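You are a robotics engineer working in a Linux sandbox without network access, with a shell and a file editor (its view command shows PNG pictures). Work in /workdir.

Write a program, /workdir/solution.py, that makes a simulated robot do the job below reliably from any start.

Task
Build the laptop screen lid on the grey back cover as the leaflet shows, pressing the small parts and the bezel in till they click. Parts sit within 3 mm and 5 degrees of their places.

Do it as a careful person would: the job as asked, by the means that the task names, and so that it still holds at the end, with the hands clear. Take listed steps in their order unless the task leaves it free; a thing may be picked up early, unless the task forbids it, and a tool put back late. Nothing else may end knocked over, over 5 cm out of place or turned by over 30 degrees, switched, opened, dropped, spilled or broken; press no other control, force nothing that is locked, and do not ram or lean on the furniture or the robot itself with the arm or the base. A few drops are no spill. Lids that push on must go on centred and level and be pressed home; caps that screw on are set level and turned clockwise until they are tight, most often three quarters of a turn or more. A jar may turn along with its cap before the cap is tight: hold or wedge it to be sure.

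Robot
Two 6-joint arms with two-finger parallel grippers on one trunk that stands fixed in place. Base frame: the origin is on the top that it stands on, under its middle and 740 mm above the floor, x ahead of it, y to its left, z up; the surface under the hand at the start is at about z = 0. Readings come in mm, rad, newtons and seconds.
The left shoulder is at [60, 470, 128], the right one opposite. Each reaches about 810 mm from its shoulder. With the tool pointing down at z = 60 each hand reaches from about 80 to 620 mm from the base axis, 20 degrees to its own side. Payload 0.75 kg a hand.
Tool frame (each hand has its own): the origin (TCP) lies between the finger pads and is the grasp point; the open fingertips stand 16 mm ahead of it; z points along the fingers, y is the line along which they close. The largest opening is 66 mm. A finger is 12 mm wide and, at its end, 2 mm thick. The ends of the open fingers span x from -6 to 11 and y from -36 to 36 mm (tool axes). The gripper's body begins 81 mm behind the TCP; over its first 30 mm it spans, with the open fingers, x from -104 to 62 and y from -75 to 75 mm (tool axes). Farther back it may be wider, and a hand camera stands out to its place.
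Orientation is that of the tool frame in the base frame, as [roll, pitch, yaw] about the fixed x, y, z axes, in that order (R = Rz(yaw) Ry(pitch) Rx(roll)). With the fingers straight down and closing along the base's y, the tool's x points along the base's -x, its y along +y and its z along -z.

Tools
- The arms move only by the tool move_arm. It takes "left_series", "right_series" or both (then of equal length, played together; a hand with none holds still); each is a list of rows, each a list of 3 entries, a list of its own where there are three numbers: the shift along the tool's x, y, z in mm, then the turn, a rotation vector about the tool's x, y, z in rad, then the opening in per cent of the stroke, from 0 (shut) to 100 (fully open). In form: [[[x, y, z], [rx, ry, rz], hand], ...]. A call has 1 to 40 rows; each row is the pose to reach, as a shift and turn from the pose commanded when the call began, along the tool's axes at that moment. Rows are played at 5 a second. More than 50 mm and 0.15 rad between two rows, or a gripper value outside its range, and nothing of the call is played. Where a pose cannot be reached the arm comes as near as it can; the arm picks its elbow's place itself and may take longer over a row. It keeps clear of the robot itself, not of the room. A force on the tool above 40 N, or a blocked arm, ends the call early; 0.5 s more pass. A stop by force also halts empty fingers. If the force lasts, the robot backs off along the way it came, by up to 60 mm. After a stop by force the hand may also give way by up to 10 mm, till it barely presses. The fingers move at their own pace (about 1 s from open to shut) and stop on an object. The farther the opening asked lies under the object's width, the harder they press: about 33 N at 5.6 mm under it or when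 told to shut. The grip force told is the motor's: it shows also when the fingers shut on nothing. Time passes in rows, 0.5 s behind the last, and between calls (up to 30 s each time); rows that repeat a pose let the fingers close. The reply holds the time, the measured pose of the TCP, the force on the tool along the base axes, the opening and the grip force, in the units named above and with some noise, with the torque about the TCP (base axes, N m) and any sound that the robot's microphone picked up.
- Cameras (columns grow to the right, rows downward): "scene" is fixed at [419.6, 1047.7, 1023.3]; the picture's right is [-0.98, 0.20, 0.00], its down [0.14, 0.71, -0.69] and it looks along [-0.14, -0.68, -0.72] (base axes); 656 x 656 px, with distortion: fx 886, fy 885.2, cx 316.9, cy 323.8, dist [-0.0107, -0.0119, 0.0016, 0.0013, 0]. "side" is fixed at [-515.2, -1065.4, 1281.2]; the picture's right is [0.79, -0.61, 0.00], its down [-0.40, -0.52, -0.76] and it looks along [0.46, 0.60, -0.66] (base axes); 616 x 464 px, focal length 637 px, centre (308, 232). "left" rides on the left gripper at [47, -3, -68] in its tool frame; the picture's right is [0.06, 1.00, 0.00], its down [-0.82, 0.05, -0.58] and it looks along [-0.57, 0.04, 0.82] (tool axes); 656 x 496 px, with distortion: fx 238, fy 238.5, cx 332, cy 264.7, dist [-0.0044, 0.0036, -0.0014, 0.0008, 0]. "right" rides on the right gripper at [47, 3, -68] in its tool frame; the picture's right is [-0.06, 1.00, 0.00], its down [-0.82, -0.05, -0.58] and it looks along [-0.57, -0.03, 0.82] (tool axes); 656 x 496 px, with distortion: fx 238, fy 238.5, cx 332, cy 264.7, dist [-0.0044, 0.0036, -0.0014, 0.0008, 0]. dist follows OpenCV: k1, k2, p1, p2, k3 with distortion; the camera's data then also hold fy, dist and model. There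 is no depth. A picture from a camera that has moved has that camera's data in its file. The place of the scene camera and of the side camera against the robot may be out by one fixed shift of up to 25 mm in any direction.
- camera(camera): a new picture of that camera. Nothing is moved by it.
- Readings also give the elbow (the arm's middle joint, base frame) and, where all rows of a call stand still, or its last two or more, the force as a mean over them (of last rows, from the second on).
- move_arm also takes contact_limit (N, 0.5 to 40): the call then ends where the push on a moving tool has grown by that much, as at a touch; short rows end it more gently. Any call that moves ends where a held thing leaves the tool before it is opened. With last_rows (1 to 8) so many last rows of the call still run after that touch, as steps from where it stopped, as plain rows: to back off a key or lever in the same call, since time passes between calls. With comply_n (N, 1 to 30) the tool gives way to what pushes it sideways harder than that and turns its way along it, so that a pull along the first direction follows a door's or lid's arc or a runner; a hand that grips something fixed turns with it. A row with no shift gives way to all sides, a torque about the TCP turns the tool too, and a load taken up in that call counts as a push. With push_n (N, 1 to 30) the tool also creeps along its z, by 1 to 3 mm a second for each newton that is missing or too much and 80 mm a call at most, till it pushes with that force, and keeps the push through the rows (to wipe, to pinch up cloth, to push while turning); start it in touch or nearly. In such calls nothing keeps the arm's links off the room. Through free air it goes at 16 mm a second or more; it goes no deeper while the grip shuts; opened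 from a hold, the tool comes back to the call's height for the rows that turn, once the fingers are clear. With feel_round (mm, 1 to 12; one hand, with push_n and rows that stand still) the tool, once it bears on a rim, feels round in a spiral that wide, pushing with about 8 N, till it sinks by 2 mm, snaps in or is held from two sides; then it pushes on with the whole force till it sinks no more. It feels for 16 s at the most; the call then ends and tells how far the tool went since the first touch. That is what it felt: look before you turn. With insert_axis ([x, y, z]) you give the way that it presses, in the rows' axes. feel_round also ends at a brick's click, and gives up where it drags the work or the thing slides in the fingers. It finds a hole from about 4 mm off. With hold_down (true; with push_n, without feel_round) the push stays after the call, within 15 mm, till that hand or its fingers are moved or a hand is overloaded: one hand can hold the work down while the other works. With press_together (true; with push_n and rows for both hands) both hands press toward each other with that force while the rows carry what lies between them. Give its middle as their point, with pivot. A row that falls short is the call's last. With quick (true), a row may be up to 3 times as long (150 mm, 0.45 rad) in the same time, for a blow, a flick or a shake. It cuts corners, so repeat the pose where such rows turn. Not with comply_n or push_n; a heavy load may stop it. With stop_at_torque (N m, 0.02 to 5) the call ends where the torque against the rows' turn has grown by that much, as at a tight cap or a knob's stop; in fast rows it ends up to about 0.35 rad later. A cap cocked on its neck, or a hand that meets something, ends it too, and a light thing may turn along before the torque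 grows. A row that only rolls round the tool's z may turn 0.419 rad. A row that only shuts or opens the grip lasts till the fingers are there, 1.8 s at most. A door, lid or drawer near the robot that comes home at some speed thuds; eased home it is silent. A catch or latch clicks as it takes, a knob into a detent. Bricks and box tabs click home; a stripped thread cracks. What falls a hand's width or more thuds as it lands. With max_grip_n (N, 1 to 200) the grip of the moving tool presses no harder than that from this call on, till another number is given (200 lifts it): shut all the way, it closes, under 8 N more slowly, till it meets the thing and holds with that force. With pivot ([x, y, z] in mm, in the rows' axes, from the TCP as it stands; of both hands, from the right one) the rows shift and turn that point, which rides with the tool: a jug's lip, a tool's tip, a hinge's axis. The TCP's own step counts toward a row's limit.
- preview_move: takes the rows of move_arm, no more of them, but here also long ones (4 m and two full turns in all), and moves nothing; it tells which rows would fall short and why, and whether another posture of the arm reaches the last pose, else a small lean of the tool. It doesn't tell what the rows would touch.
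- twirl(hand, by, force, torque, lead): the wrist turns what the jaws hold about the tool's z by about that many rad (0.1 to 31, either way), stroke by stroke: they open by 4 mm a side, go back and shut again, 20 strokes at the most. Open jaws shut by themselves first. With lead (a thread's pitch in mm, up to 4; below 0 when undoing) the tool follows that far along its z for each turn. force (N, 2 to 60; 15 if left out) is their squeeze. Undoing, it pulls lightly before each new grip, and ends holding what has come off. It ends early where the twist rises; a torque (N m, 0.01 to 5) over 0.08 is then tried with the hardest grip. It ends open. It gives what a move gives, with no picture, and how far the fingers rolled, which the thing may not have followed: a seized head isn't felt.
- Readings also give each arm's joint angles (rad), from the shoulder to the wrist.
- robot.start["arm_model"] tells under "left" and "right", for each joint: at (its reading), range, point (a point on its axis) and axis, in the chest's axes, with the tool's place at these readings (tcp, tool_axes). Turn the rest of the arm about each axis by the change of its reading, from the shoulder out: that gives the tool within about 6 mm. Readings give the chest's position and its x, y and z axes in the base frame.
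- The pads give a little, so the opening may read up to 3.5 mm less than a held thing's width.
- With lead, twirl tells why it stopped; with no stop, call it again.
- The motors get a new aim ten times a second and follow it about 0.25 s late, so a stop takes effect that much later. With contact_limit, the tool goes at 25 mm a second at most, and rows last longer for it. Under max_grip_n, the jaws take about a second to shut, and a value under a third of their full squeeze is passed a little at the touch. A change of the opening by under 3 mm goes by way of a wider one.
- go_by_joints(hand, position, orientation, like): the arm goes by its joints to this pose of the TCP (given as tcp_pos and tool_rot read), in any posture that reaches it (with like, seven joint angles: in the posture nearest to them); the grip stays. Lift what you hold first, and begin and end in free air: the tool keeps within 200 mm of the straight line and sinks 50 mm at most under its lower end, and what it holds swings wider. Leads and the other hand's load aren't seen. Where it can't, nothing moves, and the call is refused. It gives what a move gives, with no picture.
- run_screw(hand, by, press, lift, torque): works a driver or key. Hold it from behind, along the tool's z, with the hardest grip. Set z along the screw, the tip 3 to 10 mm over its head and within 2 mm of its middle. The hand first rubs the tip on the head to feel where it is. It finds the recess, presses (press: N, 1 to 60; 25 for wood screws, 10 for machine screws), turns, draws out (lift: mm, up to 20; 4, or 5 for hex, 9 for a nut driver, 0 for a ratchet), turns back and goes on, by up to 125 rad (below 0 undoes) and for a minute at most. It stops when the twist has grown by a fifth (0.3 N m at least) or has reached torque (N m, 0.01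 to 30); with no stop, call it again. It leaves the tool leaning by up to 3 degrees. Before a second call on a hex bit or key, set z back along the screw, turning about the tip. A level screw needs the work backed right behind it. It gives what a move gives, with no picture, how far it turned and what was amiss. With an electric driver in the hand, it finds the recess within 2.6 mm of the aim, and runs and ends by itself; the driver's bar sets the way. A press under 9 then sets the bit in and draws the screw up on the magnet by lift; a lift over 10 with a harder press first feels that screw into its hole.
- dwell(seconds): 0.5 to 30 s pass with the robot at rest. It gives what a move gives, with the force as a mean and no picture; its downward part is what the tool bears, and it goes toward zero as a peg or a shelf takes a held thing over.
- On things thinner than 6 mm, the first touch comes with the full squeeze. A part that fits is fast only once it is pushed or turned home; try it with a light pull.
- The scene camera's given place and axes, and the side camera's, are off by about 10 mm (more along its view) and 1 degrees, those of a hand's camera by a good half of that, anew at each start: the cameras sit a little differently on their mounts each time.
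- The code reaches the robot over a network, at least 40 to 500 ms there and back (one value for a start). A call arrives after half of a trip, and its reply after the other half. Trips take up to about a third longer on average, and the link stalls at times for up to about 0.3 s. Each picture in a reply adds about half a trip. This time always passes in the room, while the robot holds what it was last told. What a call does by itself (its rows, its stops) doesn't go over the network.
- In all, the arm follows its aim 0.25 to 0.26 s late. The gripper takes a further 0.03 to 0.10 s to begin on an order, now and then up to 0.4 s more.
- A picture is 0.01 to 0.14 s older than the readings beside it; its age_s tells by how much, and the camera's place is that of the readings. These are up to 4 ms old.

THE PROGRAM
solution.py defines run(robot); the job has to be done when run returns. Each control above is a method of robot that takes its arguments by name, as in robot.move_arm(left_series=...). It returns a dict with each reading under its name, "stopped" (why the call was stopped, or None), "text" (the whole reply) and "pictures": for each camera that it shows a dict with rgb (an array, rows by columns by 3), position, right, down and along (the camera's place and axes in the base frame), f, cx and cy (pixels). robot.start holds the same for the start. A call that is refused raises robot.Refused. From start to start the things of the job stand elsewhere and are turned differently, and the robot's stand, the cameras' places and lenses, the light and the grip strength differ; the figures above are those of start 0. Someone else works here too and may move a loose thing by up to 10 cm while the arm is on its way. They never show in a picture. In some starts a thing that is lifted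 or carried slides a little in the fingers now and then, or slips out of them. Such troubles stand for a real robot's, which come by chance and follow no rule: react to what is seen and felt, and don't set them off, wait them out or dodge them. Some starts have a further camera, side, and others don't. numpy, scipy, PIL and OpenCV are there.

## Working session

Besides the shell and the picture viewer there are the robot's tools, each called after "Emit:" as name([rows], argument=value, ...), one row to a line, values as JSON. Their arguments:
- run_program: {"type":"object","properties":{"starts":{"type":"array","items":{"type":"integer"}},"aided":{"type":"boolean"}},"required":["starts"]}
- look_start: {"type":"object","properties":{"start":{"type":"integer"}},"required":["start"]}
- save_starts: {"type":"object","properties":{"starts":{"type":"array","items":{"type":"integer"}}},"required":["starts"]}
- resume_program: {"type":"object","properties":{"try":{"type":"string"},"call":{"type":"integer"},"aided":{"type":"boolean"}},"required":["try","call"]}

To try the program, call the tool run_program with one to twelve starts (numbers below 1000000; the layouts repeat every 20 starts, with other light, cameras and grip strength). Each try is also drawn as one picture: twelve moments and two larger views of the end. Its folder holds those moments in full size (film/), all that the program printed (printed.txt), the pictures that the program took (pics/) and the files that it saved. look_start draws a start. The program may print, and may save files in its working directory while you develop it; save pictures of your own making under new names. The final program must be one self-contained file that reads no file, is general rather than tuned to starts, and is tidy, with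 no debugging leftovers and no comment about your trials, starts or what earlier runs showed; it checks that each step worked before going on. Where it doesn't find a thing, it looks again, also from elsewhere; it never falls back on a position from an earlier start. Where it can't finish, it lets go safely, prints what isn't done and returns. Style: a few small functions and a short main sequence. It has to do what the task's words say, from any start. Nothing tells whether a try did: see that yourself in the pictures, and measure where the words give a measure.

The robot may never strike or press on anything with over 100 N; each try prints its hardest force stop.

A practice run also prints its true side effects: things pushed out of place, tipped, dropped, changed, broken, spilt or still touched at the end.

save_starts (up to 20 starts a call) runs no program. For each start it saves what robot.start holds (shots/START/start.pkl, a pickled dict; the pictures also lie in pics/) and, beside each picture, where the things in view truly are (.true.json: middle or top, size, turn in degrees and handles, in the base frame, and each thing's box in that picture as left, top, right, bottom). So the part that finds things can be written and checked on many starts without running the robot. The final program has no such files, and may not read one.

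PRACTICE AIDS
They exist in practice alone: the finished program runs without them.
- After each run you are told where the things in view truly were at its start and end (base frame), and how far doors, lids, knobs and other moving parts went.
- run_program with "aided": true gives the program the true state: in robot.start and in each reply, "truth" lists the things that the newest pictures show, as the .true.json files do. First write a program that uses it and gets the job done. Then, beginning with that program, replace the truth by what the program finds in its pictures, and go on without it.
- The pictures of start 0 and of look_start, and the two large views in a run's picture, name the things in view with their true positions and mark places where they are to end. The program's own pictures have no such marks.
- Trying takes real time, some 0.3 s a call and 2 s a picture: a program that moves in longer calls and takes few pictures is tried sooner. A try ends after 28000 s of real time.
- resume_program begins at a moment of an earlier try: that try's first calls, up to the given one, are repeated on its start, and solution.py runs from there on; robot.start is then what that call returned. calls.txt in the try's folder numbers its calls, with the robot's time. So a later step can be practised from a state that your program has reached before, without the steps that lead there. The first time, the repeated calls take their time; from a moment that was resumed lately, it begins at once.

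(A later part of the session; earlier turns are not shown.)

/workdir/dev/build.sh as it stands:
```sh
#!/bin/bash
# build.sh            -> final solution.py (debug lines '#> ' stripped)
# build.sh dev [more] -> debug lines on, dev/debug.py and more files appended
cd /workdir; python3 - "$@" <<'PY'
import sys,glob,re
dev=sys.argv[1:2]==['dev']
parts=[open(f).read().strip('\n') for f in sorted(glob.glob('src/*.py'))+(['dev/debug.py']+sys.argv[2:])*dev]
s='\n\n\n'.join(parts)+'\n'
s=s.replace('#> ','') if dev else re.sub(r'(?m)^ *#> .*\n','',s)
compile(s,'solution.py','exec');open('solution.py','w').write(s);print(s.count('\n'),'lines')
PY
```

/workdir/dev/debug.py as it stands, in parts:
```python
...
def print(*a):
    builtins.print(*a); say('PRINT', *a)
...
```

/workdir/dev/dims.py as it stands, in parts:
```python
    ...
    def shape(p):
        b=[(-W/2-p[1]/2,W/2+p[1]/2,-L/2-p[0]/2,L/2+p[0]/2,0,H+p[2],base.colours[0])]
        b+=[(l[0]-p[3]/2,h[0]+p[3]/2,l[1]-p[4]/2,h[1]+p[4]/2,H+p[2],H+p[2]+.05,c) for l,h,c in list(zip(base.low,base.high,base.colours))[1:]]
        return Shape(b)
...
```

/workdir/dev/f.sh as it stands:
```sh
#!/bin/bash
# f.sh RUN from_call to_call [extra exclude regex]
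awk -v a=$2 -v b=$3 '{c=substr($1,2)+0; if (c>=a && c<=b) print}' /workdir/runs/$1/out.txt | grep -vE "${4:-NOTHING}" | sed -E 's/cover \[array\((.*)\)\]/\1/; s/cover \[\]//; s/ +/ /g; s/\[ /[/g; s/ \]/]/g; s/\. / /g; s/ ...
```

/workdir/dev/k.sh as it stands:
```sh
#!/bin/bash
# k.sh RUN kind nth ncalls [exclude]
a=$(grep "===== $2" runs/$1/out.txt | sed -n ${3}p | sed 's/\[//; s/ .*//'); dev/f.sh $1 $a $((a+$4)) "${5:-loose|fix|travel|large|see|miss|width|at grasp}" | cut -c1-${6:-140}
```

```bash
cd /workdir && dev/k.sh 025_start109 panel 1 60 "loose|large" 200 | head -70; dev/k.sh 024_start89 panel 1 40 "loose|large" 200 | head -40
```

```text
[308] fix left 308 0.67/477 [-0 0.2 -0 -0 -0 0]
[308] see clip 308 0.86/40 [-0.5 0.1 -0.1 -0.7 0.1 0.2] [-88.6 55 9.7 0 0 -0]
[308] SITS clip 0.85 [0 0 0.7 0 0 0]
[308] TRUE clip [-88 56 9 0 0 180] tilt 0 [9.0, 16.0] est-true [-0.6 -1 0.7] [1., 1]
[308] ===== panel
[308] == move panel left 1.1 grasp [4 85.3 8.4 0 20 180] from [255.7 327 14.3 -4.2 -1.7 81.7] to [369 -1 12 0 0 -2.8]
[308] travel left [171.5 343.4 56.5 4.5 21.6 -96.8] [27]
[310] see panel 310 0.65/259 [-0.5 -1.8 -3.3 -1 -0 0.3] [-126.7 320.2 11 -4.3 -0.7 84.7]
[310] see panel 310 0.65/260 [-0 0 -0 -0 -0 0] [-126.7 320.2 10.9 -4.3 -0.7 84.7]
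[313] see panel 313 0.66/111 [0.2 -0.9 0 0.1 0.1 -0.3] [-126.4 319.4 10.9 -4.2 -0.7 84.5]
[316] at grasp [0.1 0.7 -0.5 0.3 -0 -0.1] bias [-0.2 -1 0.4 1.1 1 0.3]
[317] width 1.2
[319] see panel 319 0.72/110 [-0.1 0.4 -1.7 0.2 1.2 0.2] [-127.8 319.9 35.9 -2.6 -0.6 84.7]
[319] TRUE panel [-129 320 28 0 0 85] tilt 3 [28.0, 63.0] est-true [1.2 -0.1 7.9] [1., 1]
[319] travel left [376.4 83.9 45.7 1.3 19.7 177.6] [14 20]
[320] side view 90 15 True 63
[320] travel right [359.6 -162.7 73.1 0 15 -92.8] [63]
[322] fix left 322 0.79/26 [0 0.3 0 0 0 -0]
[323] fix right 323 0.53/294 [0.6 -1 0.1 0.3 0 0.1]
[323] see panel 322 0.28/44 [0.7 0 0.4 -0 -1 -0.5] [2.2 0.2 36 0 -0 -0.1]
[323] see panel 323 0.54/195 [0.2 0.2 1.8 -0.8 0.3 -1.6] [2.4 0.3 37.8 -0.8 0.2 -1.6]
[323] see panel 322 0.26/41 [0.4 0.1 0.4 -0.1 -1.5 -0.8] [2.2 0.2 36 0 -0 -0.1]
[323] see panel 323 0.69/244 [-1.9 -0.2 3.9 -0.4 14 0.2] [0.3 -0.1 39.9 -1.1 13.9 0]
[323] TRUE panel [2 1 11 0 0 0] tilt 18 [11.0, 81.0] est-true [0.4 -0.7 26.8] [1., 1]
[327] fix left 327 0.69/100 [-0.8 -0.4 0.1 0.2 -0.1 -0.1]
[328] fix right 328 0.62/463 [0.1 0.8 0.7 -0.1 -0.2 0]
[328] see panel 327 0.48/71 [-3.6 0.4 -2.7 0.5 1 -1] [-1.5 -0.9 17.1 0.5 0.5 -1.2]
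[328] see panel 328 0.50/211 [2 0.8 0.4 0.1 0.7 1.6] [0.5 -0.1 17.6 0.5 1.2 0.4]
[328] TRUE panel [2 0 11 0 0 1] tilt 5 [11.0, 47.0] est-true [-1.5 -0.1 6.6] [1., 0]
[328] miss [2.5 -0 -3.1 -0.5 -1.2 -0.4]
[335] fix left 335 0.77/103 [-0.3 -0.3 0.5 0.1 -0.1 -0.1]
[336] fix right 336 0.55/365 [-0.5 0.9 0.8 -0.4 -0.3 0]
[336] see panel 335 0.43/70 [-0.5 -0.7 -1.8 0.4 -0.3 -0.7] [2.2 -0 16.7 0.4 -0.8 -0.7]
[336] see panel 336 0.50/209 [0.8 1 1.8 -0.7 0 1] [3 1 18.5 -0.3 -0.8 0.3]
[336] TRUE panel [5 1 13 0 0 1] tilt 3 [13.0, 47.0] est-true [-2 -0 5.5] [1., 0]
[336] miss [-0 -1 -4 0.3 0.8 -0.3]
[339] fix left 339 0.75/107 [-0.1 -0.2 0.4 0 -0.2 -0.2]
[340] fix right 340 0.59/348 [0.2 0.1 0.3 -0 0 -0]
[340] see panel 339 0.50/78 [-2.2 -0.5 -0.8 0.2 -0.6 -1.4] [0.6 -1.6 20.3 -0.2 -1.6 -1.6]
[340] see panel 340 0.40/168 [2.8 0.5 -1.2 -0.4 0.9 1.4] [0.6 -1.6 20.3 -0.2 -1.6 -1.6]
[340] TRUE panel [5 -1 15 0 0 1] tilt 3 [15.0, 47.0] est-true [-4.4 -0.6 5.3] [1., 0]
[340] miss [2.5 1.5 -5.8 0.3 1.6 1.6]
[343] fix left 343 0.74/104 [0.1 0.3 0.1 -0.1 -0 0.2]
[344] fix right 344 0.60/365 [0.3 0.1 0.1 -0 0.1 0]
[344] see panel 343 0.48/75 [-0.8 -0.1 0 -0 -0.4 -0.3] [3.3 -1.1 20.4 -0.4 -1.2 -0.2]
[344] see panel 344 0.45/195 [3 0.8 -1.2 -0.3 0.8 1.6] [6.2 -0.1 19.2 -0.7 -0.4 1.3]
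[344] TRUE panel [8 0 14 0 0 3] tilt 4 [14.0, 49.0] est-true [-1.8 -0.1 5.2] [1., 0]
[344] miss [-3.2 0.3 -4.7 0.7 0.3 -1.3]
[347] fix left 347 0.73/107 [0.3 -0.5 -0.3 0.2 0 -0.1]
[348] fix right 348 0.54/370 [-0.2 0.2 0.2 -0.1 -0.1 0]
[348] see panel 347 0.46/78 [1.4 -1.1 -1.6 1.6 1.2 -0.1] [4.9 -2.1 16.9 1.2 1 -0.1]
[348] see panel 348 0.50/216 [0.4 1.2 4 -0.9 0.7 0.5] [5.3 -0.9 20.9 0.3 1.6 0.4]
[348] TRUE panel [6 -1 14 0 0 1] tilt 4 [14.0, 49.0] est-true [-0.7 0.1 6.9] [1., 0]
[348] miss [-2.2 1 -6.4 -0.4 -1.6 -0.4]
[354] fix left 354 0.82/112 [-0.5 -0.4 0 0.3 -0.1 -0.1]
[355] fix right 355 0.59/370 [0.3 -0 0.2 0 0.1 -0]
[355] see panel 354 0.71/112 [-0.4 -1.8 -0.1 0.1 2.2 0.8] [3 -2.7 19.6 -0.5 2.1 0.7]
[355] see panel 355 0.78/337 [0.1 2 0.4 -0.1 -0.2 0.3] [3 -0.7 20 -0.6 1.8 1]
[355] TRUE panel [4 -1 13 0 0 1] tilt 3 [13.0, 47.0] est-true [-1 0.3 7] [1., 1]
[355] miss [0 0.7 -5.5 0.5 -1.8 -1]
[355] PRINT the panel could not be lined up
[356] travel left [173.3 339.2 39 5.8 25.7 -96.6] [20]
[359] press 0 [-1.9 3.1 -1.1 1.5 0.7 -0] [-0.5, 2.1, 6.4] 1.2
[360] press 2 [-1.9 3.2 -1.4 1.7 0.8 0] [-1.1, 1.7, 12.9] 1.2
[364] see panel 364 0.57/207 [1.8 -2.9 1.5 -1.5 -0.8 -1.1] [-128.5 322.6 9.6 -3.2 -2.3 84.5]
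[364] travel right [275 -470 200 0 0 -91.7] [62]
[365] travel left [235.4 337.5 228.6 0 0 -36.3] [34]
[367] fix left 367 0.68/569 [0.3 1 -0.3 -0.1 0.1 0]
[367] see panel 367 0.92/634 [1.5 -2.8 0.5 -1.9 -0.7 -1.3] [-126.8 319.8 10.1 -4.2 -0.5 83.2]
[367] travel left [240.3 309.3 228.9 0 -0.1 37.8] [162]
[321] fix left 321 0.76/609 [0 -0 -0.1 0.1 0.1 0.1]
[321] see clip 321 0.88/36 [-0.5 0.1 -0.1 -0.6 0 0.3] [-88.6 55 9.7 0 0 0]
[321] SITS clip 0.88 [0 0 0.7 0 0 0]
[321] TRUE clip [-89 55 9 0 0 180] tilt 0 [9.0, 16.0] est-true [0.4 0 0.7] 
[321] ===== panel
[321] == move panel left 1.2 grasp [4 85.3 8.4 0 20 180] from [254.8 326.7 11.4 -4.1 -0.4 81.4] to [368.4 -0.8 12 0 0 -2.9]
[321] travel left [170.7 343.4 53.7 4.4 20.4 -97.1] [27]
[323] see panel 323 0.64/282 [-0 -1.4 0.2 0 -0.2 0.3] [-126.8 319.9 11.6 -4.3 -0.5 84.6]
[323] see panel 323 0.64/284 [-0 -0 -0 0.1 -0 0.1] [-126.8 319.9 11.6 -4.4 -0.6 84.7]
[326] see panel 326 0.52/139 [0.5 0.2 0.2 0 -0.1 0.1] [-126.3 320.1 11.8 -4.4 -0.7 84.8]
[326] at grasp [0.8 -0.2 0.1 -0.3 -0.2 -0.3] bias [-0.1 0.1 -0.9 -0.8 0.5 2.1]
[327] width 1.2
[329] fix left 329 0.55/12 [0 0.2 -0 0 0.1 0.1]
[329] see panel 329 0.54/151 [-0 0.2 -2.1 0.7 1.3 0.2] [-128.8 318.4 36.8 -2.6 -0.9 84.6]
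[329] see panel 329 0.57/169 [-0.3 -2 -3.3 1.5 1.2 0.3] [-129 316.2 35.5 -2.6 -1.7 84.7]
[329] TRUE panel [-130 319 29 0 0 85] tilt 2 [29.0, 63.0] est-true [1.2 -0.6 7.8] 
[329] travel left [376.9 84.2 45.3 1.2 19.8 177.7] [14 20]
[330] side view 90 15 True 61
[330] travel right [346.9 -167.7 68.9 0 15 -92.9] [61]
[332] fix left 332 0.55/48 [0.3 -0.8 -0.4 0.2 -0.1 -0.3]
[333] fix right 333 0.65/360 [0.9 -0.4 0 0.1 -0.1 0.1]
[333] see panel 332 0.26/79 [1.8 0.7 -2.9 2.1 0.9 1.1] [3.6 2.2 36.6 0.4 0.1 -0]
[333] see panel 333 0.58/198 [0.7 -0.5 2.6 -1.3 0.2 -1.5] [4.3 1.8 39.2 -0.9 0.2 -1.5]
[333] see panel 332 0.35/100 [6.8 0.7 -3.8 2.6 2.1 1.5] [3.6 2.2 36.6 0.4 0.1 -0]
[333] see panel 333 0.87/300 [-3.6 0.4 1.2 1.1 18.5 0.6] [-0 2.5 37.8 0.7 18.6 0.7]
[333] SLID 0.42 0.61 [3 -0.2 2.4 -0.5 -18.5 0.7]
[333] TRUE panel [4 2 10 0 0 0] tilt 19 [10.0, 84.0] est-true [-4 0.5 27.8] 
[338] fix left 338 0.69/487 [-0.7 0.1 -0.4 0 0.1 -0]
[339] fix right 339 0.73/473 [1.1 0.1 0.6 0 0.2 0.1]
[339] see panel 338 0.69/194 [-0.6 -0.3 -1 -0.1 -0.7 -0.5] [1.7 -0.8 18 -0.3 -0.6 -0.4]
[339] see panel 339 0.77/324 [1.1 0.9 0.1 0.3 0.9 0.1] [2.7 0.2 18.1 -0.1 0.3 -0.4]
[339] TRUE panel [3 0 16 0 0 -1] tilt 1 [16.0, 41.0] est-true [-0.3 0.2 2.1] 
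[339] miss [0.3 -0.2 -3.6 0 -0.3 0.4]
[343] fix left 343 0.72/522 [-0.1 -0.1 0.1 0.1 0.2 0]
[344] fix right 344 0.71/462 [0.3 -0 0.2 0 0.1 0]
[344] see panel 343 0.72/203 [-0.5 -0.8 0.1 -0.3 -0.2 -0.1] [2.5 -1.9 19.3 -1.1 0.2 -0.3]
[344] see panel 344 0.73/307 [0.5 1.4 -0.4 0.3 0.3 0.1] [2.9 -0.4 18.9 -0.8 0.5 -0.1]
[344] TRUE panel [3 -1 15 0 0 0] tilt 1 [15.0, 44.0] est-true [-0.1 0.6 3.9] 
[344] miss [0.1 0.4 -4.4 0.8 -0.5 0.1]
[345] press 0 [-0.5 0.4 1.4 -0.2 0.8 -0.2] [-0.5, 0.9, 1.4] 1.2
```

```bash
cd /workdir && cat src/45_arm.py
```

```text
# ---------------------------------------------------------------- driving the soft arms

WIDEST = 66.
STIFFNESS = np.array([78, 135, 190, 70, 54, 30]) * 1e3  # N mm a rad
JOINT_CHOICES = [np.array(choice) for choice in itertools.product((False, True), repeat=6) if any(choice)]


class Trouble(Exception):
    """A step did not work as it should."""


class Arm:
    """One arm. Poses are those of its fingertips, as the calibration and the last look tell them."""

    def __init__(self, robot, side, sounds):
        self.robot, self.side, self.sign, self.sounds = robot, side, SIDES[side], sounds
        self.shoulder = np.add(robot.start['chest position'], robot.start['arm_model'][side]['point'][1]).round()
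        self.calibration = Calibration(self.shoulder)
        self.local = np.zeros(6)  # what the last look found beyond the calibration
        self.bias = np.zeros(6)  # what the joints' aims need beyond their known sag
        self.opening = WIDEST
        self.read(robot.start)
        self.commanded, self.in_step = self.tool, False
        picture = robot.start['pictures'][side]
        axes = Rotation.from_matrix(np.array([picture['right'], picture['down'], picture['along']]).T).as_matrix()
        self.mount = inv(self.tool @ TIPS) @ pose(picture['position'], axes)

    def read(self, reply):
        turn = Rotation.from_euler('xyz', reply[self.side + '_tool_rot']).as_matrix()
        self.tool = pose(reply[self.side + '_tcp_pos'], turn)
        self.joints = joint_angles(self.shoulder, self.tool)
        self.width, self.reply = reply[self.side + '_width'], reply
        self.listen(reply)

    def listen(self, reply):
        for heard in re.findall('heard: (.*)', reply['text']):
            self.sounds += re.findall('snap|pop', heard)

    def tips(self, joints=None):
        model = self.calibration.tips(self.joints if joints is None else joints)
        return nudge(self.local, model[:3, 3]) @ model

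    def joints_for(self, tips):
        return self.calibration.joints(nudge(-self.local, tips[:3, 3]) @ tips)

    def reaches(self, tips, margin=0.):
        joints = self.joints_for(tips)
        return bool(np.all((joints > LOWEST + margin) & (joints < HIGHEST - margin)))

    def correct(self, tips):
        """Takes this as the true pose of the tips, till they travel elsewhere."""
        self.local = difference(tips, self.calibration.tips(self.joints))

    def snapshot(self):
        reply = self.robot.camera(camera=self.side)
        self.listen(reply)
        return reply['pictures'][self.side]

    def view(self, picture=None, joints=None):
        view = View(picture or self.snapshot(), self.tips(joints) @ self.mount)
        tool = view.camera @ inv(TIPS @ self.mount)
        for piece, s in itertools.product(FINGER_PIECES, BOTH):
            corners = view.project(carry(tool, np.add(piece, [0, self.width / 2, 0]) * [1, s, 1]))
            cv2.fillConvexPoly(view.free, cv2.convexHull(corners.round().astype('i4')), 0)
        view.free = cv2.erode(view.free, np.ones((5, 5), 'u1'))
        return view

    def aim(self, joints, heading=0.):
        """The command that leaves the joints at these angles when they come there with that heading."""
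        forearm = np.sin(joints[1] + joints[2])
        lever = np.sin(joints[1] + ELBOW_OFFSET) + forearm / 2
        sag = np.array([0, 17 * lever, 11 * forearm, 0, 0, 0])
        friction = np.array([6, 6.5 + 6 * max(lever, 0), 8, 3.5, 3.5, 5])
        return joints + self.bias + (friction * heading - sag) / 1e3

    def send(self, poses):
        """Plays poses of the tool with the present opening. Tells what hindered the arm, if anything did."""
        steps = [inv(self.commanded) @ goal for goal in poses]
        rows = [[step[:3, 3].round(4).tolist(), rot_vector(step).round(7).tolist(), 100 * min(self.opening / WIDEST, 1)]
                for step in steps]
        try:
            self.read(self.robot.move_arm(**{self.side + '_series': rows}))
        except self.robot.Refused as refusal:
            raise Trouble(f'the {self.side} arm refused a move: {refusal}') from None
        self.commanded = poses[-1]
        hindrance = self.reply['stopped'] or ('out of reach' in self.reply['text'] and 'out of reach')
        if hindrance:
            self.commanded, self.in_step = self.tool, False
        return hindrance

    def play(self, aims):
        """Sends the joints' aims as rows, with more rows between those that lie too far apart."""
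        poses = [self.commanded]
        for aim in aims:
            last, step = poses[-1], difference(tool_pose(self.shoulder, aim), poses[-1])
            count = int(max(norm(step[:3]) / 48, norm(step[3:]) / .145)) + 1
            poses += [nudge(step * (k + 1) / count, last[:3, 3]) @ last for k in range(count)]
        for first in range(1, len(poses), 40):
            hindrance = self.send(poses[first:first + 40])
            if hindrance:
                raise Trouble(f'the {self.side} arm was stopped: {hindrance}')

    def resync(self):
        """Makes the commanded pose a known one. The hand has to be in free air."""
        goal = tool_pose(self.shoulder, self.aim(self.joints))
        try:
            self.read(self.robot.go_by_joints(
                hand=self.side, position=goal[:3, 3].tolist(), like=list(self.reply[self.side + '_joint angles']),
                orientation=Rotation.from_matrix(goal[:3, :3]).as_euler('xyz').tolist()))
            self.commanded, self.bias, self.in_step = goal, np.zeros(6), not self.reply['stopped']
        except self.robot.Refused as refusal:
            print(refusal)

    def follow(self, path, pace=1.):
        """Moves through a list of joint angles, starting and stopping softly."""
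        path = np.vstack([self.joints, np.clip(path, LOWEST, HIGHEST)])
        tools = [tool_pose(self.shoulder, joints) for joints in path]
        steps = [difference(b, a) for a, b in zip(tools, tools[1:])]
        marks = np.cumsum([0] + [max(norm(s[:3]) / 45, norm(s[3:]) / .14, 1e-6) / pace for s in steps])
        count = int(marks[-1]) + 4
        speeds = np.minimum(np.minimum(np.arange(count) + 1, np.arange(count)[::-1] * .8 + .4) / 2.4, 1)
        stops = np.cumsum(speeds) / speeds.sum() * marks[-1]
        rows = np.array([np.interp(np.r_[0, stops], marks, joint) for joint in path.T]).T
        aims, heading = [], np.zeros(6)
        for before, joints in zip(rows, rows[1:]):
            heading = np.clip(heading + (joints - before) / .002, -1, 1)
            aims.append(self.aim(joints, heading))
        self.play(aims + [aims[-1], self.aim(path[-1])])

    def line(self, start, goal):
        """Joint angles along the straight way between two poses of the tips."""
        step = difference(goal, start)
        count = int(norm(step[:3]) / 15) + 1
        return [self.joints_for(nudge(step * (k + 1) / count, start[:3, 3]) @ start) for k in range(count)]

    def swing(self, start, goal, radius=None):
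        """Joint angles for a swing round the shoulder, with the wrist drawn to that radius on the way if one is given."""
        ends = []
        for tips in (start, goal):
            wrist, yaw = carry(tips, WRIST) - self.shoulder, yaw_of(tips)
            bearing = np.arctan2(wrist[1], wrist[0])
            ends.append([norm(wrist[:2]), bearing, tips[2, 3], wrap(yaw - bearing), *rot_vector(rot_z(-yaw) @ tips[:3, :3])])
        corners = [ends[0]] + [[radius or end[0]] + end[1:] for end in ends] + [ends[1]]
        path = []
        for a, b in zip(corners, corners[1:]):
            count = int(norm(np.subtract(b, a) * [1, 500, 1, 120, 200, 200, 0]) / 25) + 2
            for out, bearing, height, roll, *lean in np.linspace(a, b, count)[1:]:
                turn = rot_z(bearing + roll) @ rot(lean)
                place = self.shoulder + rot_z(bearing)[:, 0] * out - turn @ WRIST
                path.append(self.joints_for(pose((*place[:2], height), turn)))
        return path

    def outward(self, radius, bearing, height, roll=0.):
        """A pose of the tips, pointing down. Its bearing from the shoulder counts away from the robot's middle."""
        return flat(*self.shoulder[:2], 0, self.sign * bearing) @ flat(radius, 0, height, self.sign * roll)

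    def glide(self, goal, pace=.5):
        self.follow(self.line(self.tips(), goal), pace)

    def settle(self, goal, tolerance, tries, above=0., at=np.eye(4)):
        """Nudges the arm till the frame at, which rides on the tips, is within the tolerances of the goal,
        or that far above it on the arc along which the shoulder lets it down. Tells whether it got there.

        Each joint that is moved stops a little off, so as few and as short levers are moved as will do.
        """
        for remaining in range(tries, -1, -1):
            now = self.tips() @ at
            effects = self.calibration.effects(self.joints, now[:3, 3])
            arc, weights = effects[:, 1] / -effects[2, 1], np.eye(6)
            weights[:, 2] += arc * [1, 1, 0, 1, 1, 1] * (above > 0)
            weights /= np.array(tolerance)[:, None]
            miss, effects = weights @ (difference(goal, now) - above * arc), weights @ effects
            if abs(miss).max() < 1 or not remaining:
                return abs(miss).max() < 1
            options = []
            for choice in JOINT_CHOICES:
                step = np.zeros(6)
                step[choice] = np.linalg.lstsq(effects[:, choice], miss, rcond=None)[0]
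                options.append((norm(miss - effects @ step) ** 2 + norm(effects[:, choice] * .001) ** 2, tuple(step)))
            step = np.array(min(options)[1])
            wanted = self.joints + step
            self.play([self.aim(wanted, np.sign(step))] * 2 + [self.aim(wanted)])
            #> DBG.log.append((self.side, wanted, step, self.joints, self.bias.copy()))
            self.bias = np.clip(.95 * self.bias + np.clip(.2 * (wanted - self.joints), -.003, .003), -.008, .008)

    def press(self, depth, force):
        """Lets the shoulder sink by depth and then bears down with about that force."""
        tips = self.tips()[:3, 3]
        effects = self.calibration.effects(self.joints, tips)
        shoulder = np.eye(6)[1]
        sunk = [self.aim(self.joints + shoulder * share * depth / -effects[2, 1], shoulder) for share in (.3, .7, 1)]
        self.play(sunk + [sunk[-1] - share * force * effects[2] / STIFFNESS for share in (.2, .5, 1, 1)])

    def sink(self):
        """Lets the tips down in short steps till something bears them."""
        height = np.inf
        while self.tips()[2, 3] < height - 3:
            height = self.tips()[2, 3]
            self.press(7, 0)

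    def relax(self):
        self.play([self.aim(self.joints)] * 2)

    def grip(self, opening):
        self.opening = float(np.clip(opening, 0, WIDEST))
        self.send([self.commanded] * 2)
```

```bash
cd /workdir && cat dev/debug.py dev/ck.py dev/B.py; grep -n "panel" runs/017_start9/out.txt | grep -E "move|TRUE" | cut -c1-200
```

```text
# ================================================================ development only
import pickle, time, traceback, os, sys, builtins
np.set_printoptions(suppress=True, precision=1, linewidth=200)
DBG = type('D', (), dict(out=None, calls=0, t=0., pic=0, truth={}, n=0, t0=time.time(), log=[]))
def say(*a):
    if DBG.out is None: DBG.out = open('out.txt', 'w')
    builtins.print(f'[{DBG.calls} {DBG.t:.0f}s]', *a, file=DBG.out, flush=True)
def print(*a):
    builtins.print(*a); say('PRINT', *a)
def show(d): return np.array2string(np.r_[d[:3], np.degrees(d[3:])], precision=1)
def showp(T): return show(np.r_[T[:3, 3], Rotation.from_matrix(T[:3, :3]).as_euler('xyz')])
class Logged:
    def __init__(s, r):
        s.r = r; s.start = dict(r.start); s.Refused = r.Refused; s.note(r.start)
        if r.start['t'] > 1: s.start['pictures'] = {k: dict(right=[1, 0, 0], down=[0, 1, 0], along=[0, 0, 1], position=[0, 0, 0]) for k in SIDES}
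    def note(s, o):
        if o.get('truth'):
            for n in {t['name'] for t in o['truth']}:
                new = [t for t in o['truth'] if t['name'] == n]
                DBG.truth[n] = new + [t for t in DBG.truth.get(n, []) if all(norm(np.subtract(t['centre'], u['centre'])) > 3 for u in new)]
            DBG.last = o['truth']
    def __getattr__(s, name):
        def call(**kw):
            o = getattr(s.r, name)(**kw); DBG.calls += 1; DBG.t = o.get('t', DBG.t); s.note(o)
            if name == 'camera': DBG.pic = DBG.calls; o['pictures'][kw['camera']]['n'] = DBG.calls
            extra = [l for l in o['text'].split('\n') if l and not l.startswith(('t:', 'left_', 'right_', 'chest ', 'left joints allow', 'right joints allow', 'stops so far'))]
            if extra and name != 'camera': say('  TEXT', ' | '.join(extra)[:400])
            return o
        return call
_view_init = View.__init__
def _vi(self, picture, camera): _view_init(self, picture, camera); self.n = picture.get('n', 0)
View.__init__ = _vi
def keep(label, view, bodies, **more):
    names = {id(s): k for k, s in SHAPES.items()}
    with open('fits.pkl', 'ab') as f:
        pickle.dump(dict(label=label, n=view.n, camera=view.camera.copy(), free=cv2.imencode('.png', view.free)[1], bodies=[(names.get(id(s)), T) for s, T in bodies], **more), f)
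TRUE = {'aerial': 'copper aerial', 'microphone': 'pink microphone', 'webcam': 'green webcam board', 'catch': 'gold lid catch', 'clip': 'white wire clip', 'cap': 'hinge cap', 'bumper': 'red bumper',
        'left hinge': 'left lid hinge', 'right hinge': 'right lid hinge', 'panel': 'new display panel', 'bezel': 'new black bezel', 'cover': 'grey back cover'}
def tpose(kind, t):
    T = flat(*t['centre'][:2], t['foot_top_z'][0], rad(t['yaw'] + 90))
    return T @ pose((-35, -4 if 'left' in kind else 4, 0)) if 'hinge' in kind else T
def true_cover():
    if not hasattr(DBG, 'cover') and TRUE['cover'] in DBG.truth: DBG.cover = flat(*DBG.truth[TRUE['cover']][0]['centre'][:2], 0)
    return getattr(DBG, 'cover', None)
def rel(T): return inv(DBG.bench.nest.pose) @ T if DBG.bench.nest else T
def note_measure(thing, view, fit, before):
    if fit.support > 0:
        say(' see', thing.kind, view.n, f'{fit.score:.2f}/{fit.support:.0f}', show(difference(fit.motion @ before, before)), showp(rel(thing.pose))); keep(thing.kind, view, [(thing.shape, fit.motion @ before)])
def note_fix(bench, arm, view, fit, tips):
    if fit.support > 0:
        say(' fix', arm.side, view.n, f'{fit.score:.2f}/{fit.support:.0f}', show(difference(inv(fit.motion) @ tips, tips)))
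        keep('fix', view, [(t.shape, fit.motion @ t.pose) for t in [bench.nest] + bench.built], joints=arm.joints, side=arm.side, others=[(t.kind, t.pose) for t in bench.loose])
def note_truth(bench, thing):
    if true_cover() is None: return
    L = [(inv(true_cover()) @ tpose(thing.kind, t), t) for t in DBG.last if t['name'] == TRUE[thing.kind]]
    if L:
        T, t = min(L, key=lambda e: norm((e[0] - rel(thing.pose))[:3, 3]))
        say(' TRUE', thing.kind, showp(T), 'tilt', t['tilt'], t['foot_top_z'], 'est-true', (rel(thing.pose) - T)[:3, 3], 'cover', [np.subtract(u['centre'][:2], DBG.cover[:2, 3]) for u in DBG.last if u['name'] == TRUE['cover']])
def note_loose(bench, views):
    def err(t):
        if true_cover() is None or t.kind not in TRUE: return ''
        return '~%.0f' % min([norm((inv(true_cover()) @ tpose(t.kind, u) - rel(t.pose))[:2, 3]) for u in DBG.truth.get(TRUE[t.kind], [])], default=-1)
    say('loose', [v.n for v in views][:3], '; '.join(f'{t.kind} {rel(t.pose)[0, 3]:.0f},{rel(t.pose)[1, 3]:.0f} {t.clarity:.1f}{err(t)}' for t in sorted(bench.loose, key=lambda t: t.kind)))
    for v in views: keep('loose', v, [tuple(t) for t in bench.loose + bench.scenery])
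def checkpoint(bench):
    th = lambda L: [(t.kind, t.pose, t.spread, t.clarity) for t in L]
    with open('check.pkl', 'ab') as f:
        pickle.dump(dict(call=DBG.calls, t=DBG.t, cover=true_cover(), nest=bench.nest.pose, loose=th(bench.loose), built=th(bench.built), scenery=th(bench.scenery),
                         rest={k: v for k, v in vars(bench).items() if k not in ('arms', 'nest', 'hold', 'loose', 'built', 'scenery', 'failed', 'move')},
                         arms=[dict({k: v for k, v in vars(a).items() if k in ('local', 'bias', 'opening', 'commanded', 'mount', 'tool', 'joints', 'width')}, errors=a.calibration.errors, samples=a.calibration.samples) for a in bench.arms]), f)
CHECK = None
def restore(bench):
    if CHECK is None or bench.arms[0].robot.start['t'] < 1: return False
    import base64, zlib
    c = min(pickle.loads(zlib.decompress(base64.b64decode(CHECK))), key=lambda c: abs(c['t'] - bench.arms[0].robot.start['t'])); say('restored', c['call'], c['t'], bench.arms[0].robot.start['t'])
    DBG.calls = c['call']
    if c['cover'] is not None: DBG.cover = c['cover']
    bench.nest = Thing('nest', c['nest'])
    for k in ('loose', 'built', 'scenery'): setattr(bench, k, [Thing(*t) for t in c[k]])
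    bench.sounds.clear(); c['rest'].pop('sounds'); vars(bench).update(c['rest'])
    for a, d in zip(bench.arms, c['arms']):
        say('pose now - then', show(difference(a.tool, d['tool'])))
        a.calibration.errors, a.calibration.samples = d.pop('errors'), d.pop('samples'); [d.pop(k) for k in ('tool', 'joints')]; vars(a).update(d)
    return True
def finish(bench):
    pickle.dump(DBG.log, open('settle.pkl', 'wb'))
    say('END', bench.sounds, 'real', round(time.time() - DBG.t0), 'cpu', round(time.process_time()))
_gtk = get_to_know
def get_to_know(bench): restore(bench) or _gtk(bench)
"ck.py RUN n_built [RUN n_built ...] -> dev/ck_out.py (append with build.sh dev dev/ck_out.py); prints call numbers for resume_program"
import sys,pickle,base64,zlib
out=[]
for run,n in zip(sys.argv[1::2],sys.argv[2::2]):
    f=open(f'/workdir/runs/{run}/check.pkl','rb');L=[]
    while True:
        try: L.append(pickle.load(f))
        except EOFError: break
    c=[c for c in L if len(c['built'])==int(n)][0];out.append(c);print(run,n,'call',c['call'],'t',c['t'])
open('/workdir/dev/ck_out.py','w').write('CHECK = %r\n'%base64.b64encode(zlib.compress(pickle.dumps(out))))
import sys; sys.path.insert(0,'/workdir/dev')
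from S import *
def load_bench(run,n):
    f=open(f'/workdir/runs/{run}/check.pkl','rb');L=[]
    while True:
        try: L.append(pickle.load(f))
        except EOFError: break
    c=[c for c in L if len(c['built'])==n][0]
    st=pickle.load(open(glob.glob('/workdir/shots/*/start.pkl')[0],'rb'))
    b=Bench(type('R',(),dict(start=st)));b.nest=Thing('nest',c['nest'])
    for k in ('loose','built','scenery'): setattr(b,k,[Thing(*t) for t in c[k]])
    for a,d in zip(b.arms,c['arms']):
        a.calibration.errors,a.calibration.samples=d.pop('errors'),d.pop('samples');vars(a).update(d)
    return b
if __name__=='__main__':
  for run in ('017_start0','017_start7','017_start9','017_start10','017_start12','017_start13'):
    for n,kind in ((9,'panel'),(10,'bezel')):
        b=load_bench(run,n);t=b.sightings(kind)[0];m=plan_move(b,t,free_seats(b,kind))
        m.arm.joints=m.arm.joints_for(pose(UP*25)@m.goal@m.grasp);h=b.other(m.arm);h.opening=WIDEST
        p=side_view_pose(b,h);print(run,kind,m.arm.side,showp(m.grasp),showp(inv(b.nest.pose)@p),h.reaches(p),round(b.clearance(h,[h.joints_for(p)])),len(t.footprint()))
451:[323 662s] == move panel left 0.5 grasp [  3.5  85.3   7.7   0.   10.  180. ] from [256.6 309.8   9.8  -4.4  -0.4  81.8] to [371.5 -15.8  12.    0.    0.   -2.8]
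461:[331 673s]  TRUE panel [-130.  320.   29.    0.    0.   85.] tilt 2 [29.0, 63.0] est-true [0.3 0.5 7. ] cover [array([1., 0.])]
470:[335 684s]  TRUE panel [ 7.  1. 10.  0.  0.  0.] tilt 20 [10.0, 85.0] est-true [-1.8 -0.1 25.3] cover [array([0., 0.])]
475:[343 696s]  TRUE panel [ 5.  0. 10.  0.  0.  0.] tilt 8 [10.0, 55.0] est-true [ 1.2 -0.9 16.3] cover [array([0., 0.])]
481:[348 701s]  TRUE panel [ 1. -1. 14.  0.  0.  0.] tilt 0 [14.0, 38.0] est-true [ 0.7 -0.4  3.4] cover [array([0., 0.])]
487:[353 706s]  TRUE panel [ 3.  0. 15.  0.  0.  1.] tilt 1 [15.0, 41.0] est-true [-0.4 -1.2  2.8] cover [array([0., 0.])]
493:[358 712s]  TRUE panel [ 4.  0. 17.  0.  0.  0.] tilt 0 [17.0, 42.0] est-true [-0.7 -0.5  2.2] cover [array([0., 0.])]
500:[361 716s]  TRUE panel [ 3.  1. 11.  0.  0.  0.] tilt 1 [11.0, 35.0] est-true [-0.2 -0.6  2.1] cover [array([0., 0.])]
506:[366 724s]  TRUE panel [ 3.  0. 12.  0.  0.  0.] tilt 0 [12.0, 34.0] est-true [ 0.3 -0.6  0. ] cover [array([0., 0.])]
```

```bash
cd /workdir && ls runs/025_start109 runs/025_start109/film; ls runs/025_start109/pics | head -20; cat dev/v.py; ls shots | head -30
```

```text
runs/025_start109:
calls.txt
check.pkl
film
film.png
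fits.pkl
out.txt
pics
printed.txt
settle.pkl
solution.py

runs/025_start109/film:
00_0s.png
01_66s.png
02_104s.png
03_171s.png
04_244s.png
05_339s.png
06_421s.png
07_594s.png
08_735s.png
09_1009s.png
10_1181s.png
11_1325s.png
000_left.json
000_left.png
000_right.json
000_right.png
000_scene.json
000_scene.png
000_side.json
000_side.png
006_left.json
006_left.png
009_left.json
009_left.png
011_left.json
011_left.png
014_left.json
014_left.png
016_left.json
016_left.png
019_left.json
019_left.png
"usage: v.py run cols scale crop(x0,y0,x1,y1|-) n n ... (negative n: no overlay)"
from S import *
run,cols,k,crop=sys.argv[1],int(sys.argv[2]),float(sys.argv[3]),sys.argv[4];F=fits(run);ims=[];names=[]
for n in map(int,sys.argv[5:]):
    im=bright(cv2.resize(picture(run,abs(n))['rgb'],None,fx=k,fy=k,interpolation=cv2.INTER_CUBIC));es=[e for e in F if e['n']==n]
    for e in es:
        b=bodies_of(e)
        if b: im=overlay(view_of(run,e),b,sum([bodies_of(o) for o in es if o['label']!=e['label']],[]),k,im,(0,255,255) if e['label']=='fix' else (0,255,0))
    if crop!='-': c=[int(int(a)*k) for a in crop.split(',')];im=im[c[1]:c[3],c[0]:c[2]]
    ims.append(im);names.append(f'{abs(n)} '+','.join(e['label'] for e in es))
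wr('v',mont(ims,cols,None,names))
0
1
10
11
12
13
14
15
16
17
18
19
2
3
4
5
6
7
8
9
```

```bash
cd /workdir && python3 - <<'E'
import cv2
a=cv2.imread('runs/025_start109/pics/000_scene.png');b=cv2.imread('runs/025_start109/film/07_594s.png');print(a.shape,b.shape)
c=cv2.resize(a[250:560,330:656],None,fx=3,fy=3,interpolation=cv2.INTER_CUBIC)
cv2.imwrite('view/a.png',c)
E
```

```text
(656, 656, 3) (400, 640, 3)
```

View /workdir/view/a.png

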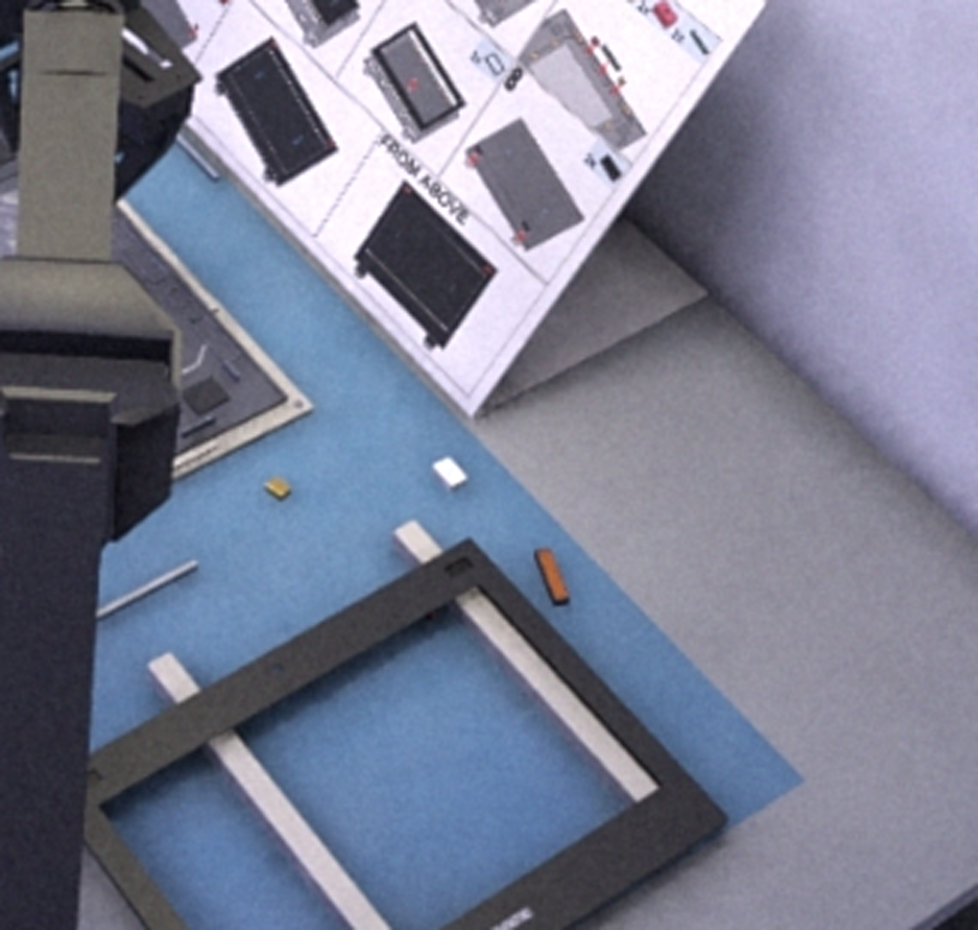

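```bash
cd /workdir && python3 - <<'E'
import cv2,numpy as np
a=cv2.imread('runs/025_start109/pics/000_scene.png');b=cv2.imread('runs/025_start109/film/07_594s.png');s=cv2.imread('runs/025_start109/pics/000_side.png')
W=np.zeros((880,1300,3),'u1');W[:656,:656]=a;W[:400,656:656+640]=b;W[400:400+s.shape[0],656:656+s.shape[1]]=s[:480,:644]
cv2.imwrite('view/a.png',W)
E
```

```text
(no output)
```

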